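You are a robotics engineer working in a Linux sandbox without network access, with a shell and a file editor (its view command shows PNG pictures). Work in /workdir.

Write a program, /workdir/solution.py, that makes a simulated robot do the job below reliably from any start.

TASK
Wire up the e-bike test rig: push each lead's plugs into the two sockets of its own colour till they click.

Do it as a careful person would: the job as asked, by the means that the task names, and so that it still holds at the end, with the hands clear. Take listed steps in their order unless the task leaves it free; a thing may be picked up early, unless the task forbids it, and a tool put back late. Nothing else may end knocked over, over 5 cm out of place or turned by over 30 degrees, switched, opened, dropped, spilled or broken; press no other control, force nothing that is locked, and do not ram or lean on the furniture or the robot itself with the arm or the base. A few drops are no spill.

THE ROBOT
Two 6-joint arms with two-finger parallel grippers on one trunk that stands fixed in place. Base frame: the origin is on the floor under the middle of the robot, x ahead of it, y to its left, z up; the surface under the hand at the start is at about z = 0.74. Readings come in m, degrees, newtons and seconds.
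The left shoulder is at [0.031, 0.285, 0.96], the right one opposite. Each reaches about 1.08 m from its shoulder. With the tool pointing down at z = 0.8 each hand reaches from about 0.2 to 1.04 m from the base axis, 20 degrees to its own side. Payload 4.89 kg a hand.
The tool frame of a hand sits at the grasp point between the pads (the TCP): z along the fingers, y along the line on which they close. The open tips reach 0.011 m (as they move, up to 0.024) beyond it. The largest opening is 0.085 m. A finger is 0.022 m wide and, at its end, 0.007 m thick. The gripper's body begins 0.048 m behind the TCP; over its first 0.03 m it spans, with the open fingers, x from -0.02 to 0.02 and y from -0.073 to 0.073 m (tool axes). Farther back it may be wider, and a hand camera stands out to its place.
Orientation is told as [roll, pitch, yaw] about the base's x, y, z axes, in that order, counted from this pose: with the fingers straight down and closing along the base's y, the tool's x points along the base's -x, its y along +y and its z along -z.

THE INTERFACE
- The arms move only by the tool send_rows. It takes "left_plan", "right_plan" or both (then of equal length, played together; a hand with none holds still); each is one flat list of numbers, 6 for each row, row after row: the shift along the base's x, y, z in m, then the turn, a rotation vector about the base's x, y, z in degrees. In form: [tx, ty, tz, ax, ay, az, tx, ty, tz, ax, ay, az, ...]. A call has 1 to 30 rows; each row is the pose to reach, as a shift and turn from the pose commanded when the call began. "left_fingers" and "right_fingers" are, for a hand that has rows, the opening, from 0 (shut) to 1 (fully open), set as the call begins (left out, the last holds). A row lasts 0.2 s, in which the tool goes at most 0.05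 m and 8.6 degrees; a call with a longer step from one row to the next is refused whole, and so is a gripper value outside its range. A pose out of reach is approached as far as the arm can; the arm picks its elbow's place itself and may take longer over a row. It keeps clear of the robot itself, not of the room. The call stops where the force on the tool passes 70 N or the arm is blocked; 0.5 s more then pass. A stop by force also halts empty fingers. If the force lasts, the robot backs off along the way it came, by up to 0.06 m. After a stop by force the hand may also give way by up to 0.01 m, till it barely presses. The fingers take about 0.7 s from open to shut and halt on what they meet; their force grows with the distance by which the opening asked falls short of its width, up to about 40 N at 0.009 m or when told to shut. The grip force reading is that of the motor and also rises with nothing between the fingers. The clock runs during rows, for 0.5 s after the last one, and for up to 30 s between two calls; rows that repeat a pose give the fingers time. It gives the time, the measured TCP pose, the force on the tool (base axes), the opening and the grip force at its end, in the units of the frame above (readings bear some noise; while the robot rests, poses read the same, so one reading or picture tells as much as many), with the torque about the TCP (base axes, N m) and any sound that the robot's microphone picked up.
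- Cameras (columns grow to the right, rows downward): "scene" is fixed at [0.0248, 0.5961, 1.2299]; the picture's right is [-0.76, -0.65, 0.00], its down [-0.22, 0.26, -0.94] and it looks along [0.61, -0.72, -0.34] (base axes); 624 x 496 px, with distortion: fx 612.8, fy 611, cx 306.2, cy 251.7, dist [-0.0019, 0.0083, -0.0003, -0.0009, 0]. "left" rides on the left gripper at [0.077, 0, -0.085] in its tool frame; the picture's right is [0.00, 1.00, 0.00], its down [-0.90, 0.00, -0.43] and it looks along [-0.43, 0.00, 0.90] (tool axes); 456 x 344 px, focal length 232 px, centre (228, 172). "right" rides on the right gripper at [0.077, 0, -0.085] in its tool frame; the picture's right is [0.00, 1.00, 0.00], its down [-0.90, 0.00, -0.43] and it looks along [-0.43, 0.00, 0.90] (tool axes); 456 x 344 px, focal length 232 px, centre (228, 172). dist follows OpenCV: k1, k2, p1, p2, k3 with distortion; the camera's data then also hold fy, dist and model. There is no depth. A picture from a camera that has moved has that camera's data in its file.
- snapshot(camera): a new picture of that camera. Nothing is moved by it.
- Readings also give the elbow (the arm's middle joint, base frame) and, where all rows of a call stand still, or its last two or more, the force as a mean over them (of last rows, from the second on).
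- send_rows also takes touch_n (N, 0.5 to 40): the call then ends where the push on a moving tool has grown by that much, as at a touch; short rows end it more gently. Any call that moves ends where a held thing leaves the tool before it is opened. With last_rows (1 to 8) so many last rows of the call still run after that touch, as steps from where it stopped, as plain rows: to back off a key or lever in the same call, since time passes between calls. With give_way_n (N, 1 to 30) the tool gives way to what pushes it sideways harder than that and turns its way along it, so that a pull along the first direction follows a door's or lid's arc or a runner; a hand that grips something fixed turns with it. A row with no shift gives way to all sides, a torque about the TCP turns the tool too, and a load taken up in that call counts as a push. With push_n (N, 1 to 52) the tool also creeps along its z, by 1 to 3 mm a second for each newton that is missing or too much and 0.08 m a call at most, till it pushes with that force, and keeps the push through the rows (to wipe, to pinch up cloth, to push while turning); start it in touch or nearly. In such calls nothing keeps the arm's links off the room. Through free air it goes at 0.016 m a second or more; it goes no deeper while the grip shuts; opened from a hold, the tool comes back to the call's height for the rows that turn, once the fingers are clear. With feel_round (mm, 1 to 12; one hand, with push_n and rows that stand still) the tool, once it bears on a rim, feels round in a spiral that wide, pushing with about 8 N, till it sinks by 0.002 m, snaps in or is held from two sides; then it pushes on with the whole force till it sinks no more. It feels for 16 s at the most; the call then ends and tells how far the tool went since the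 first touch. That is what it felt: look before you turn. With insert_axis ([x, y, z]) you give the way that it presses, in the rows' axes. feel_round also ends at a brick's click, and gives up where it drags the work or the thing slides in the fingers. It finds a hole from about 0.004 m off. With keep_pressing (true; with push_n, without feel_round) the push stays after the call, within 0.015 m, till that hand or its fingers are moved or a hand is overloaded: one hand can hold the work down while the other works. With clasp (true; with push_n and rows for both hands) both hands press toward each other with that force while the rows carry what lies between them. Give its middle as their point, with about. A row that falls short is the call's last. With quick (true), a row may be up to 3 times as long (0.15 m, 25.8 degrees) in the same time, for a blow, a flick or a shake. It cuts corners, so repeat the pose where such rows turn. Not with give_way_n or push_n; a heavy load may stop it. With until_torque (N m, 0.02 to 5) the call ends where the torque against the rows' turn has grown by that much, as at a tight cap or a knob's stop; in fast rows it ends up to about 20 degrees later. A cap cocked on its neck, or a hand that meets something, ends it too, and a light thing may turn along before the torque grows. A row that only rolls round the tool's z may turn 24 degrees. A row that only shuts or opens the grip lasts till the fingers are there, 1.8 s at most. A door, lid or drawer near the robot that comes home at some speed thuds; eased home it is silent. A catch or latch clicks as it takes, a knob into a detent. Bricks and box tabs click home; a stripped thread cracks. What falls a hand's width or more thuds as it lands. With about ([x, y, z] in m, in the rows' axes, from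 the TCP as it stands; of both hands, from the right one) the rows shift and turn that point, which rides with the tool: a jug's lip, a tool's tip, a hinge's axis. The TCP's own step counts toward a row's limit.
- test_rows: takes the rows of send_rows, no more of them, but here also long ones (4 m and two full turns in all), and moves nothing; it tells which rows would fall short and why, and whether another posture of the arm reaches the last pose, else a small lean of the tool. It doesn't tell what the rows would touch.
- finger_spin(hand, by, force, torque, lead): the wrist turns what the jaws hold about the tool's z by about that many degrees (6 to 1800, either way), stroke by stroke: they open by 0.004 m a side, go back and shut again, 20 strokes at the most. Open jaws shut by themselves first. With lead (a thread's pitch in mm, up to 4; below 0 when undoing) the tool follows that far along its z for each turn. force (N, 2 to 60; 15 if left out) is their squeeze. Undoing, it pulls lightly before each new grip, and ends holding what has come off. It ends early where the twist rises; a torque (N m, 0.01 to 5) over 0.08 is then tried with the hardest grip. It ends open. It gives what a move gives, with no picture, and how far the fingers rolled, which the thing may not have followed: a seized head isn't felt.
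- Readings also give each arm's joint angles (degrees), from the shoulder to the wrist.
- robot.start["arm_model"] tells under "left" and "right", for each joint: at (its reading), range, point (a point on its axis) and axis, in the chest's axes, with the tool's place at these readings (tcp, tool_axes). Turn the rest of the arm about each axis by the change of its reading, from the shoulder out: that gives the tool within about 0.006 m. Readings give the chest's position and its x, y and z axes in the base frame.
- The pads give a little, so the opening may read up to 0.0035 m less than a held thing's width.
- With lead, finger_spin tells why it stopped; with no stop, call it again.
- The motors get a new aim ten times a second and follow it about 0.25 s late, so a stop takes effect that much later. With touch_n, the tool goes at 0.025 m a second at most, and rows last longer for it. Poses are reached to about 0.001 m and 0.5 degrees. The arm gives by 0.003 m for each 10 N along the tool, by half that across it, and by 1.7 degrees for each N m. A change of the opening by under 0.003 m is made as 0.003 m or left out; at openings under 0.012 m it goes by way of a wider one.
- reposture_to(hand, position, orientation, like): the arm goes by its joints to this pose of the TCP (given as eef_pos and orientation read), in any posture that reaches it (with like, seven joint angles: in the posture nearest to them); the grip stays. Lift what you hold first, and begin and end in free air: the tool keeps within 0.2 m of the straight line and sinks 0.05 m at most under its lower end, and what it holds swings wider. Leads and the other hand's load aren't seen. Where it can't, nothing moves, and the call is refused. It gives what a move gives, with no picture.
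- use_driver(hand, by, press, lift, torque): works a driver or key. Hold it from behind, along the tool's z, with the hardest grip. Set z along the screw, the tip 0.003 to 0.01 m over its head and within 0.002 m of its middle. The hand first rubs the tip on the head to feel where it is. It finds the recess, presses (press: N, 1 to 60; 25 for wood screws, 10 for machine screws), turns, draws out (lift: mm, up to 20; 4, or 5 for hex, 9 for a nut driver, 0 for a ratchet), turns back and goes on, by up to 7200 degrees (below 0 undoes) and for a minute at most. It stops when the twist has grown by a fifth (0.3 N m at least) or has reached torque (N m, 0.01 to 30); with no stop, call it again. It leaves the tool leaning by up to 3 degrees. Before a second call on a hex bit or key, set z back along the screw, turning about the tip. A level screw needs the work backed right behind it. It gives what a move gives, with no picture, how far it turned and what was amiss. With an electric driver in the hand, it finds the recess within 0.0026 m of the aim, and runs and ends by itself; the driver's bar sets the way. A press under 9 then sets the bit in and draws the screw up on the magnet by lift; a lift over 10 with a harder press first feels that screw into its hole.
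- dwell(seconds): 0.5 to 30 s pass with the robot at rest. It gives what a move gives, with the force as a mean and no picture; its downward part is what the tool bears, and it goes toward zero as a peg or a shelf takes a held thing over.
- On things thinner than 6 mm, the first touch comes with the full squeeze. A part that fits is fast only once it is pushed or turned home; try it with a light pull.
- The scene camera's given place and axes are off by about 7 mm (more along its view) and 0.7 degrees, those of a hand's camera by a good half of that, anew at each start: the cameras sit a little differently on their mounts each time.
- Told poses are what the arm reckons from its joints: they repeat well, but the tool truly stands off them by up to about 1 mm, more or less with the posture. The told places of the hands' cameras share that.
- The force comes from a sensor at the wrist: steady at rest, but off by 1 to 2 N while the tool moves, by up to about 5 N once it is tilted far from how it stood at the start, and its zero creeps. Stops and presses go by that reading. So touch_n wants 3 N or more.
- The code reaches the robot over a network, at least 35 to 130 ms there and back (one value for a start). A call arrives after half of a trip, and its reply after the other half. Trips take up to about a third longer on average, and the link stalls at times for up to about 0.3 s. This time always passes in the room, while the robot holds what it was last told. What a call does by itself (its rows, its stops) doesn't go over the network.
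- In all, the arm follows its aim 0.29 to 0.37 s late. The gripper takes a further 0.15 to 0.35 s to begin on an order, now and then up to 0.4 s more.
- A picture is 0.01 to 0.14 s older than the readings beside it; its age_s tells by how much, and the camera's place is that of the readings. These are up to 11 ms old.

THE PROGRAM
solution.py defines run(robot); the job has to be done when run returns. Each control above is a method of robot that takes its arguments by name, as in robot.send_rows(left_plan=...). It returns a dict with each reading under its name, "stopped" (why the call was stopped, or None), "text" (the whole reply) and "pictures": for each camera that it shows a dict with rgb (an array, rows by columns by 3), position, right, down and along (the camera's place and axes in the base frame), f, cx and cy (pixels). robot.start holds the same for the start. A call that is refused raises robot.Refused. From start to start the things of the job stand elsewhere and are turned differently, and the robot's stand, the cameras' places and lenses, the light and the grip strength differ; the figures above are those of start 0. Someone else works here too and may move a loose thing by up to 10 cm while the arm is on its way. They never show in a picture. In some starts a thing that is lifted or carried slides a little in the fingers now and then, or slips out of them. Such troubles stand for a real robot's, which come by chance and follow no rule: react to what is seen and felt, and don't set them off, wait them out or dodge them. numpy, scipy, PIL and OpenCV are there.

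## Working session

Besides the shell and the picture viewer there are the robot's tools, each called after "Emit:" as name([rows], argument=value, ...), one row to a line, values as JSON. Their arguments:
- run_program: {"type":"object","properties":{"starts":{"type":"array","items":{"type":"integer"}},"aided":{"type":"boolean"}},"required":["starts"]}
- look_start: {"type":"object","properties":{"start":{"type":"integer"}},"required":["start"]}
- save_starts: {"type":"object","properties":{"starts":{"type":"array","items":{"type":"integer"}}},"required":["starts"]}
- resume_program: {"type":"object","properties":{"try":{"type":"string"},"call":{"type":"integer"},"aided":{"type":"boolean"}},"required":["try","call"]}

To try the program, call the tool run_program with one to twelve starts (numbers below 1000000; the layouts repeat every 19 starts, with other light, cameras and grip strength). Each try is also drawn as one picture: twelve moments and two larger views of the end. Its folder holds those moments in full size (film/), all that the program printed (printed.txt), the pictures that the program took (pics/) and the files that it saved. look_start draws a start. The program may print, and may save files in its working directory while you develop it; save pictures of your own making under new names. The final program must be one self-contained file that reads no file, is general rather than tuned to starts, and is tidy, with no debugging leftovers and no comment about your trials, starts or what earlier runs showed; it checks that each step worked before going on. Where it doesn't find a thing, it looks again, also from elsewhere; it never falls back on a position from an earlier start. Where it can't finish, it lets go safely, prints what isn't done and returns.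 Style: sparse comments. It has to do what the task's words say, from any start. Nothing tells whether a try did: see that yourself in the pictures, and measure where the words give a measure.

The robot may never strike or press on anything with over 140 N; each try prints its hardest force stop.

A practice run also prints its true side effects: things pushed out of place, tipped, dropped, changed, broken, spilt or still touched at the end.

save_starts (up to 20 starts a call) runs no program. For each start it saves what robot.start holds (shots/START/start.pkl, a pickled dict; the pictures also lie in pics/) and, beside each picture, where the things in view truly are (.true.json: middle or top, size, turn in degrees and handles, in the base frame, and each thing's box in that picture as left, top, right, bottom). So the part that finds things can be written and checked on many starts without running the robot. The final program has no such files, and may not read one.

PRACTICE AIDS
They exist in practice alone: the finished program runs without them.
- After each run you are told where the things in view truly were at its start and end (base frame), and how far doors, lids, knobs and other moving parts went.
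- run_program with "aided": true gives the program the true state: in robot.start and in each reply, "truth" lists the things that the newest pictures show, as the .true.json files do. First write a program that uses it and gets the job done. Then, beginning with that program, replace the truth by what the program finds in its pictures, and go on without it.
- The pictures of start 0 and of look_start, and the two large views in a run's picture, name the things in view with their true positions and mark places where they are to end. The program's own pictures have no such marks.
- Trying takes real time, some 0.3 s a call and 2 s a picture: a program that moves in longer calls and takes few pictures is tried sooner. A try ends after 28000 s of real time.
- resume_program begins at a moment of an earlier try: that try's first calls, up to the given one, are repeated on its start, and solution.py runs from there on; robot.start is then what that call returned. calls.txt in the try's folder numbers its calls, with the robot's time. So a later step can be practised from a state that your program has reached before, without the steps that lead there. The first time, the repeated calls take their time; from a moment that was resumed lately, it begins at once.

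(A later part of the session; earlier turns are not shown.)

Emit:
run_program(starts=[51,52,53,54,55,56,57,58,59,60,68,49])

```text
start 51: the program ran to its end; ended at 678 s after 342 calls; force stops 0; side effects: none; picture: runs/023_start51/film.png
truly, at the start (base frame, m): red lead middle [0.889, 0.103, 0.743]; red plug middle [0.938, 0.019, 0.746], turned -162.0 degrees; red plug middle [0.898, 0.007, 0.746], turned -162.0 degrees; purple lead middle [0.807, 0.074, 0.743]; purple plug middle [0.829, -0.023, 0.746], turned -178.0 degrees; purple plug middle [0.789, -0.019, 0.746], turned -178.0 degrees; green lead middle [0.621, 0.084, 0.744]; green plug middle [0.618, -0.007, 0.746], turned 175.0 degrees; green plug middle [0.576, -0.004, 0.746], turned 175.0 degrees; blue lead middle [0.74, 0.073, 0.743]; blue plug middle [0.744, -0.022, 0.746], turned 171.0 degrees; blue plug middle [0.706, -0.019, 0.746], turned 170.0 degrees; white lead middle [0.644, 0.16, 0.743]; white plug middle [0.671, 0.067, 0.746], turned -176.0 degrees; white plug middle [0.629, 0.064, 0.746], turned -177.0 degrees; yellow lead middle [0.515, 0.076, 0.743]
truly, at the end (base frame, m): red lead middle [0.866, 0.037, 0.773]; red plug middle [0.97, -0.039, 0.78], turned 180.0 degrees; red plug middle [0.76, -0.039, 0.78], turned 179.0 degrees; purple lead middle [0.808, 0.041, 0.762]; purple plug middle [0.9, -0.038, 0.78], turned 179.0 degrees; purple plug middle [0.728, -0.039, 0.78], turned 179.0 degrees; green lead middle [0.755, 0.044, 0.766]; green plug middle [0.83, -0.039, 0.78], turned -179.0 degrees; green plug middle [0.664, -0.039, 0.78], turned 179.0 degrees; blue lead middle [0.613, 0.046, 0.769]; blue plug middle [0.696, -0.039, 0.78], turned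 180.0 degrees; blue plug middle [0.53, -0.039, 0.78], turned 179.0 degrees; white lead middle [0.546, 0.045, 0.767]; white plug middle [0.632, -0.039, 0.779], turned -180.0 degrees; white plug middle [0.46, -0.039, 0.78], turned 179.0 degrees; yellow lead middle [0.495, 0.036, 0.768]
#78 call 342 t678 real 1399 seated 12
All twelve plugs have clicked home.

start 52: the program ran to its end; ended at 744 s after 395 calls; force stops 0; side effects: none; picture: runs/023_start52/film.png
truly, at the start (base frame, m): red lead middle [0.921, 0.185, 0.743]; red plug middle [0.931, 0.088, 0.746], turned 173.0 degrees; red plug middle [0.889, 0.093, 0.746], turned 173.0 degrees; purple lead middle [0.797, 0.154, 0.743]; purple plug middle [0.796, 0.057, 0.746], turned 166.0 degrees; purple plug middle [0.755, 0.066, 0.746], turned 166.0 degrees; green lead middle [0.555, 0.153, 0.743]; green plug middle [0.618, 0.079, 0.746], turned -152.0 degrees; green plug middle [0.581, 0.059, 0.746], turned -152.0 degrees; blue lead middle [0.715, 0.15, 0.743]; blue plug middle [0.706, 0.053, 0.746], turned 162.0 degrees; blue plug middle [0.666, 0.066, 0.746], turned 162.0 degrees; white lead middle [0.531, 0.188, 0.745]; white plug middle [0.509, 0.092, 0.747], turned 156.0 degrees; white plug middle [0.469, 0.113, 0.746], turned 153.0 degrees; yellow lead middle [0.428, 0.185, 0.743]
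truly, at the end (base frame, m): red lead middle [0.816, 0.087, 0.77]; red plug middle [0.92, 0.011, 0.78], turned -179.0 degrees; red plug middle [0.71, 0.011, 0.78], turned 179.0 degrees; purple lead middle [0.764, 0.095, 0.766]; purple plug middle [0.85, 0.011, 0.78], turned -180.0 degrees; purple plug middle [0.678, 0.011, 0.78], turned 180.0 degrees; green lead middle [0.698, 0.096, 0.768]; green plug middle [0.78, 0.011, 0.78], turned -180.0 degrees; green plug middle [0.614, 0.011, 0.78], turned 180.0 degrees; blue lead middle [0.564, 0.097, 0.77]; blue plug middle [0.646, 0.011, 0.78], turned 179.0 degrees; blue plug middle [0.48, 0.011, 0.78], turned 180.0 degrees; white lead middle [0.501, 0.089, 0.761]; white plug middle [0.582, 0.011, 0.78], turned -180.0 degrees; white plug middle [0.409, 0.012, 0.78], turned -177.0 degrees; yellow lead middle [0.445, 0.086, 0.766]
#96 call 395 t744 real 1491 seated 12
All twelve plugs have clicked home.

start 53: the program ran to its end; ended at 698 s after 363 calls; force stops 0; side effects: none; picture: runs/023_start53/film.png
truly, at the start (base frame, m): red lead middle [0.861, 0.024, 0.743]; red plug middle [0.911, -0.06, 0.746], turned -162.0 degrees; red plug middle [0.871, -0.072, 0.746], turned -162.0 degrees; purple lead middle [0.748, 0.085, 0.743]; purple plug middle [0.81, 0.01, 0.746], turned -153.0 degrees; purple plug middle [0.773, -0.009, 0.746], turned -153.0 degrees; green lead middle [0.629, 0.095, 0.743]; green plug middle [0.614, -0.001, 0.746], turned 159.0 degrees; green plug middle [0.575, 0.014, 0.746], turned 159.0 degrees; blue lead middle [0.694, 0.018, 0.743]; blue plug middle [0.691, -0.079, 0.746], turned 166.0 degrees; blue plug middle [0.65, -0.069, 0.746], turned 166.0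 degrees; white lead middle [0.488, 0.116, 0.744]; white plug middle [0.486, 0.018, 0.747], turned 168.0 degrees; white plug middle [0.446, 0.029, 0.746], turned 166.0 degrees; yellow lead middle [0.493, 0.019, 0.743]
truly, at the end (base frame, m): red lead middle [0.81, -0.012, 0.771]; red plug middle [0.919, -0.088, 0.78], turned -177.0 degrees; red plug middle [0.711, -0.088, 0.779], turned 179.0 degrees; purple lead middle [0.774, -0.009, 0.765]; purple plug middle [0.85, -0.089, 0.78], turned -180.0 degrees; purple plug middle [0.679, -0.089, 0.78], turned 178.0 degrees; green lead middle [0.697, -0.004, 0.772]; green plug middle [0.78, -0.089, 0.78], turned -180.0 degrees; green plug middle [0.614, -0.089, 0.78], turned 180.0 degrees; blue lead middle [0.562, -0.004, 0.766]; blue plug middle [0.645, -0.088, 0.779], turned -178.0 degrees; blue plug middle [0.48, -0.089, 0.78], turned 179.0 degrees; white lead middle [0.498, -0.016, 0.774]; white plug middle [0.41, -0.089, 0.78], turned 179.0 degrees; white plug middle [0.582, -0.089, 0.78], turned -180.0 degrees; yellow lead middle [0.445, -0.016, 0.761]
#84 call 363 t698 real 1458 seated 12
All twelve plugs have clicked home.

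start 54: the program ran to its end; ended at 727 s after 370 calls; force stops 0; side effects: none; picture: runs/023_start54/film.png
truly, at the start (base frame, m): red lead middle [0.892, 0.106, 0.743]; red plug middle [0.881, 0.009, 0.746], turned 161.0 degrees; red plug middle [0.842, 0.023, 0.746], turned 161.0 degrees; purple lead middle [0.727, 0.178, 0.743]; purple plug middle [0.752, 0.084, 0.746], turned -177.0 degrees; purple plug middle [0.71, 0.082, 0.746], turned -177.0 degrees; green lead middle [0.535, 0.12, 0.743]; green plug middle [0.528, 0.023, 0.746], turned 164.0 degrees; green plug middle [0.488, 0.035, 0.746], turned 164.0 degrees; blue lead middle [0.649, 0.119, 0.743]; blue plug middle [0.647, 0.021, 0.746], turned 166.0 degrees; blue plug middle [0.606, 0.031, 0.746], turned 166.0 degrees; white lead middle [0.453, 0.164, 0.743]; white plug middle [0.44, 0.068, 0.746], turned 159.0 degrees; white plug middle [0.4, 0.083, 0.746], turned 159.0 degrees; yellow lead middle [0.332, 0.108, 0.743]
truly, at the end (base frame, m): red lead middle [0.766, 0.037, 0.769]; red plug middle [0.87, -0.039, 0.78], turned -179.0 degrees; red plug middle [0.66, -0.039, 0.78], turned 179.0 degrees; purple lead middle [0.713, 0.044, 0.764]; purple plug middle [0.8, -0.039, 0.78], turned -179.0 degrees; purple plug middle [0.628, -0.039, 0.78], turned 180.0 degrees; green lead middle [0.649, 0.046, 0.767]; green plug middle [0.73, -0.039, 0.78], turned -179.0 degrees; green plug middle [0.565, -0.038, 0.78], turned 178.0 degrees; blue lead middle [0.513, 0.047, 0.77]; blue plug middle [0.596, -0.038, 0.779], turned -180.0 degrees; blue plug middle [0.43, -0.039, 0.78], turned 179.0 degrees; white lead middle [0.446, 0.044, 0.765]; white plug middle [0.532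, -0.039, 0.78], turned -179.0 degrees; white plug middle [0.36, -0.039, 0.78], turned 179.0 degrees; yellow lead middle [0.395, 0.037, 0.769]
#84 call 370 t727 real 1555 seated 12
All twelve plugs have clicked home.

start 55: the program ran to its end; ended at 755 s after 391 calls; force stops 0; side effects: none; picture: runs/023_start55/film.png
truly, at the start (base frame, m): red lead middle [0.827, 0.117, 0.743]; red plug middle [0.866, 0.028, 0.746], turned -169.0 degrees; red plug middle [0.825, 0.02, 0.746], turned -169.0 degrees; purple lead middle [0.699, 0.187, 0.743]; purple plug middle [0.722, 0.093, 0.746], turned -179.0 degrees; purple plug middle [0.68, 0.092, 0.746], turned -179.0 degrees; green lead middle [0.552, 0.068, 0.743]; green plug middle [0.531, -0.027, 0.746], turned 155.0 degrees; green plug middle [0.493, -0.009, 0.746], turned 155.0 degrees; blue lead middle [0.647, 0.079, 0.743]; blue plug middle [0.656, -0.019, 0.746], turned 169.0 degrees; blue plug middle [0.615, -0.011, 0.746], turned 169.0 degrees; white lead middle [0.402, 0.13, 0.743]; white plug middle [0.42, 0.043, 0.746], turned -165.0 degrees; white plug middle [0.379, 0.033, 0.746], turned -165.0 degrees; yellow lead middle [0.374, 0.193, 0.743]
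truly, at the end (base frame, m): red lead middle [0.766, 0.037, 0.769]; red plug middle [0.87, -0.039, 0.78], turned -180.0 degrees; red plug middle [0.66, -0.039, 0.78], turned 180.0 degrees; purple lead middle [0.714, 0.045, 0.765]; purple plug middle [0.8, -0.039, 0.78], turned -180.0 degrees; purple plug middle [0.628, -0.039, 0.78], turned 180.0 degrees; green lead middle [0.651, 0.045, 0.767]; green plug middle [0.73, -0.039, 0.78], turned -179.0 degrees; green plug middle [0.564, -0.039, 0.779], turned 179.0 degrees; blue lead middle [0.513, 0.047, 0.766]; blue plug middle [0.596, -0.039, 0.78], turned -179.0 degrees; blue plug middle [0.431, -0.038, 0.779], turned 178.0 degrees; white lead middle [0.452, 0.044, 0.768]; white plug middle [0.532, -0.039, 0.78], turned -179.0 degrees; white plug middle [0.36, -0.039, 0.78], turned 180.0 degrees; yellow lead middle [0.395, 0.038, 0.77]
#96 call 391 t755 real 1605 seated 12
All twelve plugs have clicked home.

start 56: the program ran to its end; ended at 737 s after 375 calls; force stops 0; side effects: none; picture: runs/023_start56/film.png
truly, at the start (base frame, m): red lead middle [0.74, 0.286, 0.743]; red plug middle [0.819, 0.229, 0.746], turned -139.0 degrees; red plug middle [0.788, 0.201, 0.746], turned -139.0 degrees; purple lead middle [0.751, 0.136, 0.743]; purple plug middle [0.847, 0.12, 0.746], turned -112.0 degrees; purple plug middle [0.831, 0.081, 0.746], turned -112.0 degrees; green lead middle [0.614, 0.009, 0.743]; green plug middle [0.667, -0.072, 0.746], turned -159.0 degrees; green plug middle [0.628, -0.087, 0.746], turned -159.0 degrees; blue lead middle [0.65, 0.111, 0.743]; blue plug middle [0.744, 0.088, 0.746], turned -117.0 degrees; blue plug middle [0.725, 0.05, 0.746],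 turned -117.0 degrees; white lead middle [0.487, -0.077, 0.743]; white plug middle [0.58, -0.104, 0.746], turned -119.0 degrees; white plug middle [0.56, -0.141, 0.746], turned -119.0 degrees; yellow lead middle [0.439, -0.154, 0.743]
truly, at the end (base frame, m): red lead middle [0.794, 0.138, 0.769]; red plug middle [0.925, 0.163, 0.78], turned -133.0 degrees; red plug middle [0.777, 0.015, 0.78], turned -135.0 degrees; purple lead middle [0.766, 0.115, 0.764]; purple plug middle [0.876, 0.114, 0.78], turned -135.0 degrees; purple plug middle [0.755, -0.007, 0.78], turned -136.0 degrees; green lead middle [0.708, 0.066, 0.769]; green plug middle [0.826, 0.064, 0.78], turned -135.0 degrees; green plug middle [0.709, -0.053, 0.78], turned -135.0 degrees; blue lead middle [0.619, -0.026, 0.762]; blue plug middle [0.731, -0.03, 0.78], turned -134.0 degrees; blue plug middle [0.614, -0.147, 0.78], turned -136.0 degrees; white lead middle [0.563, -0.087, 0.766]; white plug middle [0.686, -0.075, 0.779], turned -134.0 degrees; white plug middle [0.565, -0.197, 0.78], turned -135.0 degrees; yellow lead middle [0.541, -0.115, 0.771]
#90 call 375 t737 real 1592 seated 12
All twelve plugs have clicked home.

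start 57: the program ran to its end; ended at 1028 s after 515 calls; force stops 0; side effects: none; picture: runs/023_start57/film.png
truly, at the start (base frame, m): red lead middle [0.914, 0.092, 0.743]; red plug middle [0.918, -0.005, 0.746], turned 169.0 degrees; red plug middle [0.876, 0.003, 0.746], turned 169.0 degrees; purple lead middle [0.818, 0.021, 0.743]; purple plug middle [0.854, -0.069, 0.746], turned -171.0 degrees; purple plug middle [0.812, -0.076, 0.746], turned -171.0 degrees; green lead middle [0.592, 0.032, 0.743]; green plug middle [0.611, -0.063, 0.746], turned 179.0 degrees; green plug middle [0.569, -0.062, 0.746], turned 179.0 degrees; blue lead middle [0.713, 0.044, 0.743]; blue plug middle [0.731, -0.052, 0.746], turned 178.0 degrees; blue plug middle [0.689, -0.05, 0.746], turned 178.0 degrees; white lead middle [0.475, 0.051, 0.743]; white plug middle [0.477, -0.046, 0.746], turned 169.0 degrees; white plug middle [0.436, -0.038, 0.746], turned 169.0 degrees; yellow lead middle [0.37, 0.06, 0.743]
truly, at the end (base frame, m): red lead middle [0.811, -0.012, 0.774]; red plug middle [0.92, -0.088, 0.78], turned 180.0 degrees; red plug middle [0.71, -0.088, 0.78], turned 180.0 degrees; purple lead middle [0.768, -0.012, 0.766]; purple plug middle [0.85, -0.088, 0.78], turned -180.0 degrees; purple plug middle [0.678, -0.088, 0.78], turned 180.0 degrees; green lead middle [0.697, -0.006, 0.761]; green plug middle [0.78, -0.088, 0.78], turned 180.0 degrees; green plug middle [0.614, -0.088, 0.78], turned 180.0 degrees; blue lead middle [0.563, -0.003, 0.768]; blue plug middle [0.646, -0.088, 0.78], turned -180.0 degrees; blue plug middle [0.48, -0.089, 0.78], turned 180.0 degrees; white lead middle [0.488, -0.011, 0.764]; white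 plug middle [0.582, -0.088, 0.78], turned -180.0 degrees; white plug middle [0.41, -0.088, 0.78], turned 180.0 degrees; yellow lead middle [0.451, -0.014, 0.769]
#100 call 515 t1028 real 2071 seated 12
All twelve plugs have clicked home.

start 58: the program ran to its end; ended at 1011 s after 481 calls; force stops 0; side effects: none; picture: runs/023_start58/film.png
truly, at the start (base frame, m): red lead middle [0.8, 0.1, 0.743]; red plug middle [0.854, 0.019, 0.746], turned -159.0 degrees; red plug middle [0.815, 0.004, 0.746], turned -159.0 degrees; purple lead middle [0.689, 0.187, 0.743]; purple plug middle [0.7, 0.09, 0.751], turned 177.0 degrees; purple plug middle [0.67, 0.094, 0.747], turned -180.0 degrees; green lead middle [0.54, 0.09, 0.743]; green plug middle [0.533, -0.007, 0.746], turned 164.0 degrees; green plug middle [0.493, 0.005, 0.746], turned 164.0 degrees; blue lead middle [0.682, 0.095, 0.743]; blue plug middle [0.664, 0.0, 0.746], turned 155.0 degrees; blue plug middle [0.624, 0.016, 0.746], turned 156.0 degrees; white lead middle [0.448, 0.156, 0.743]; white plug middle [0.438, 0.059, 0.746], turned 161.0 degrees; white plug middle [0.398, 0.072, 0.746], turned 161.0 degrees; yellow lead middle [0.291, 0.174, 0.743]
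truly, at the end (base frame, m): red lead middle [0.766, 0.035, 0.764]; red plug middle [0.87, -0.039, 0.78], turned 180.0 degrees; red plug middle [0.66, -0.039, 0.78], turned 180.0 degrees; purple lead middle [0.692, 0.033, 0.767]; purple plug middle [0.8, -0.039, 0.78], turned -179.0 degrees; purple plug middle [0.628, -0.038, 0.78], turned -179.0 degrees; green lead middle [0.648, 0.046, 0.772]; green plug middle [0.73, -0.039, 0.78], turned -180.0 degrees; green plug middle [0.564, -0.039, 0.78], turned 180.0 degrees; blue lead middle [0.532, 0.039, 0.769]; blue plug middle [0.596, -0.039, 0.78], turned 180.0 degrees; blue plug middle [0.43, -0.039, 0.78], turned 179.0 degrees; white lead middle [0.446, 0.044, 0.764]; white plug middle [0.532, -0.039, 0.78], turned 180.0 degrees; white plug middle [0.36, -0.039, 0.78], turned 179.0 degrees; yellow lead middle [0.395, 0.037, 0.773]
#100 call 481 t1011 real 2249 seated 12
All twelve plugs have clicked home.

start 59: the program ran to its end; ended at 652 s after 338 calls; force stops 0; side effects: none; picture: runs/023_start59/film.png
truly, at the start (base frame, m): red lead middle [0.865, 0.087, 0.743]; red plug middle [0.846, -0.009, 0.746], turned 156.0 degrees; red plug middle [0.808, 0.008, 0.746], turned 156.0 degrees; purple lead middle [0.706, 0.066, 0.743]; purple plug middle [0.732, -0.028, 0.746], turned -177.0 degrees; purple plug middle [0.69, -0.029, 0.746], turned -177.0 degrees; green lead middle [0.528, 0.101, 0.743]; green plug middle [0.542, 0.005, 0.746], turned 176.0 degrees; green plug middle [0.5, 0.008, 0.746], turned 176.0 degrees; blue lead middle [0.63, 0.09, 0.743]; blue plug middle [0.623, -0.007, 0.746], turned 163.0 degrees; blue plug middle [0.582, 0.005, 0.746], turned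 163.0 degrees; white lead middle [0.39, 0.076, 0.743]; white plug middle [0.422, -0.013, 0.746], turned -168.0 degrees; white plug middle [0.381, -0.022, 0.746], turned -168.0 degrees; yellow lead middle [0.304, 0.18, 0.743]
truly, at the end (base frame, m): red lead middle [0.758, 0.036, 0.772]; red plug middle [0.869, -0.039, 0.78], turned -178.0 degrees; red plug middle [0.66, -0.039, 0.78], turned -180.0 degrees; purple lead middle [0.72, 0.041, 0.763]; purple plug middle [0.8, -0.038, 0.779], turned 179.0 degrees; purple plug middle [0.628, -0.039, 0.78], turned 179.0 degrees; green lead middle [0.648, 0.047, 0.773]; green plug middle [0.73, -0.039, 0.78], turned -180.0 degrees; green plug middle [0.564, -0.039, 0.78], turned -180.0 degrees; blue lead middle [0.513, 0.046, 0.766]; blue plug middle [0.596, -0.039, 0.78], turned -180.0 degrees; blue plug middle [0.43, -0.039, 0.78], turned 180.0 degrees; white lead middle [0.448, 0.044, 0.765]; white plug middle [0.532, -0.039, 0.78], turned -179.0 degrees; white plug middle [0.36, -0.039, 0.78], turned 179.0 degrees; yellow lead middle [0.395, 0.037, 0.771]
#78 call 338 t652 real 1312 seated 12
All twelve plugs have clicked home.

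start 60: the program ran to its end; ended at 691 s after 332 calls; force stops 0; side effects: none; picture: runs/023_start60/film.png
truly, at the start (base frame, m): red lead middle [0.764, 0.398, 0.743]; red plug middle [0.846, 0.346, 0.746], turned -135.0 degrees; red plug middle [0.816, 0.316, 0.746], turned -135.0 degrees; purple lead middle [0.681, 0.349, 0.743]; purple plug middle [0.73, 0.265, 0.746], turned -162.0 degrees; purple plug middle [0.69, 0.253, 0.746], turned -162.0 degrees; green lead middle [0.574, 0.103, 0.743]; green plug middle [0.664, 0.067, 0.746], turned -124.0 degrees; green plug middle [0.64, 0.032, 0.746], turned -124.0 degrees; blue lead middle [0.64, 0.199, 0.743]; blue plug middle [0.723, 0.149, 0.746], turned -134.0 degrees; blue plug middle [0.694, 0.119, 0.746], turned -134.0 degrees; white lead middle [0.448, 0.008, 0.743]; white plug middle [0.54, -0.022, 0.746], turned -121.0 degrees; white plug middle [0.519, -0.059, 0.746], turned -121.0 degrees; yellow lead middle [0.389, -0.076, 0.743]
truly, at the end (base frame, m): red lead middle [0.763, 0.25, 0.771]; red plug middle [0.89, 0.27, 0.78], turned -135.0 degrees; red plug middle [0.742, 0.122, 0.78], turned -137.0 degrees; purple lead middle [0.72, 0.219, 0.767]; purple plug middle [0.84, 0.22, 0.78], turned -134.0 degrees; purple plug middle [0.719, 0.099, 0.78], turned -136.0 degrees; green lead middle [0.673, 0.172, 0.764]; green plug middle [0.791, 0.17, 0.78], turned -134.0 degrees; green plug middle [0.674, 0.054, 0.779], turned -137.0 degrees; blue lead middle [0.578, 0.078, 0.768]; blue plug middle [0.696, 0.076, 0.78], turned -135.0 degrees; blue plug middle [0.579, -0.041, 0.78], turned -136.0 degrees; white lead middle [0.529, 0.018, 0.764]; white plug middle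 [0.651, 0.03, 0.78], turned -134.0 degrees; white plug middle [0.529, -0.091, 0.78], turned -135.0 degrees; yellow lead middle [0.505, -0.009, 0.768]
#78 call 332 t691 real 1474 seated 12
All twelve plugs have clicked home.

start 68: the program ran to its end; ended at 1644 s after 956 calls; force stops 0; side effects: none; picture: runs/023_start68/film.png
truly, at the start (base frame, m): red lead middle [0.876, 0.094, 0.743]; red plug middle [0.875, -0.004, 0.746], turned 167.0 degrees; red plug middle [0.834, 0.006, 0.746], turned 167.0 degrees; purple lead middle [0.743, 0.133, 0.743]; purple plug middle [0.746, 0.036, 0.746], turned 169.0 degrees; purple plug middle [0.705, 0.044, 0.746], turned 169.0 degrees; green lead middle [0.509, 0.126, 0.744]; green plug middle [0.56, 0.046, 0.746], turned -162.0 degrees; green plug middle [0.521, 0.027, 0.747], turned -164.0 degrees; blue lead middle [0.643, 0.087, 0.743]; blue plug middle [0.657, -0.009, 0.746], turned 176.0 degrees; blue plug middle [0.615, -0.006, 0.746], turned 176.0 degrees; white lead middle [0.471, 0.12, 0.745]; white plug middle [0.441, 0.025, 0.746], turned 152.0 degrees; white plug middle [0.401, 0.052, 0.746], turned 147.0 degrees; yellow lead middle [0.282, 0.168, 0.743]
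truly, at the end (base frame, m): red lead middle [0.766, 0.037, 0.769]; red plug middle [0.87, -0.039, 0.78], turned 180.0 degrees; red plug middle [0.66, -0.039, 0.78], turned 179.0 degrees; purple lead middle [0.711, 0.044, 0.764]; purple plug middle [0.8, -0.039, 0.78], turned -179.0 degrees; purple plug middle [0.628, -0.039, 0.78], turned 180.0 degrees; green lead middle [0.525, 0.045, 0.766]; green plug middle [0.563, -0.038, 0.781], turned -177.0 degrees; green plug middle [0.594, 0.014, 0.781], turned -91.0 degrees; blue lead middle [0.514, 0.045, 0.761]; blue plug middle [0.596, -0.039, 0.779], turned -179.0 degrees; blue plug middle [0.43, -0.039, 0.78], turned 179.0 degrees; white lead middle [0.447, 0.044, 0.762]; white plug middle [0.532, -0.039, 0.779], turned -179.0 degrees; white plug middle [0.361, -0.038, 0.779], turned 177.0 degrees; yellow lead middle [0.395, 0.038, 0.771]
#343 call 956 t1644 real 3196 seated 11
Not done: a green plug is not in

start 49: the program ran to its end; ended at 753 s after 396 calls; force stops 0; side effects: none; picture: runs/023_start49/film.png
truly, at the start (base frame, m): red lead middle [0.876, 0.094, 0.743]; red plug middle [0.875, -0.004, 0.746], turned 167.0 degrees; red plug middle [0.834, 0.006, 0.746], turned 167.0 degrees; purple lead middle [0.743, 0.133, 0.743]; purple plug middle [0.746, 0.036, 0.746], turned 169.0 degrees; purple plug middle [0.705, 0.044, 0.746], turned 169.0 degrees; green lead middle [0.509, 0.126, 0.744]; green plug middle [0.56, 0.046, 0.746], turned -162.0 degrees; green plug middle [0.521, 0.027, 0.747], turned -164.0 degrees; blue lead middle [0.643, 0.087, 0.743]; blue plug middle [0.657, -0.009, 0.746], turned 176.0 degrees; blue plug middle [0.615, -0.006, 0.746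], turned 176.0 degrees; white lead middle [0.471, 0.12, 0.745]; white plug middle [0.441, 0.025, 0.746], turned 152.0 degrees; white plug middle [0.401, 0.052, 0.746], turned 147.0 degrees; yellow lead middle [0.282, 0.168, 0.743]
truly, at the end (base frame, m): red lead middle [0.765, 0.037, 0.768]; red plug middle [0.87, -0.039, 0.78], turned -179.0 degrees; red plug middle [0.66, -0.039, 0.78], turned 180.0 degrees; purple lead middle [0.712, 0.044, 0.762]; purple plug middle [0.8, -0.039, 0.78], turned -179.0 degrees; purple plug middle [0.628, -0.039, 0.78], turned 179.0 degrees; green lead middle [0.618, 0.021, 0.776]; green plug middle [0.729, -0.039, 0.78], turned 2.0 degrees; green plug middle [0.564, -0.039, 0.78], turned 0.0 degrees; blue lead middle [0.514, 0.048, 0.779]; blue plug middle [0.596, -0.039, 0.78], turned -179.0 degrees; blue plug middle [0.43, -0.039, 0.78], turned 179.0 degrees; white lead middle [0.473, 0.028, 0.769]; white plug middle [0.532, -0.039, 0.78], turned 179.0 degrees; white plug middle [0.361, -0.039, 0.78], turned 179.0 degrees; yellow lead middle [0.395, 0.037, 0.769]
#104 call 396 t753 real 1607 seated 12
All twelve plugs have clicked home.
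```

```bash
cd /workdir; ls; ls dev; ls runs 2>/dev/null | tail -20; wc -l dev/p_*.py
```

```text
dev
pics
runs
shots
solution.py
start0
view
b2.py
bench.pkl
bench.py
build.py
cal.pkl
e1.py
e2.py
e3.py
e4.py
e5.py
e6.py
e7.py
e8.py
ed.py
held.pkl
inj.py
inj2.py
lib0.py
lib1.py
loc.py
logmont.py
mkbench.py
mkresume.py
mkx.py
mont.py
nose.pkl
odd.py
p_base.py
p_dbg.py
p_hand.py
p_job.py
p_plan.py
p_plug.py
p_ring.py
pm.py
rect.py
resume.py
scene.py
second.pkl
slides.py
sol.py
sol_old.py
t_cal.py
t_cmp.py
t_col.py
t_g.py
t_gl.py
t_held.py
t_held2.py
t_len.py
t_nose.py
t_plan.py
t_plug.py
t_pre.py
t_prof.py
t_reach.py
t_rig.py
t_scene.py
t_seat.py
t_seat2.py
t_second.py
t_shift.py
t_so.py
t_so2.py
t_so3.py
tri.py
v1
v2
v3
x0.py
x1.py
020_start45
020_start46
020_start47
020_start48
020_start49
020_start50
021_start49
022_start49
023_start49
023_start51
023_start52
023_start53
023_start54
023_start55
023_start56
023_start57
023_start58
023_start59
023_start60
023_start68
  124 dev/p_base.py
  113 dev/p_dbg.py
  113 dev/p_hand.py
  375 dev/p_job.py
  438 dev/p_plan.py
  288 dev/p_plug.py
   67 dev/p_ring.py
 1518 total
```

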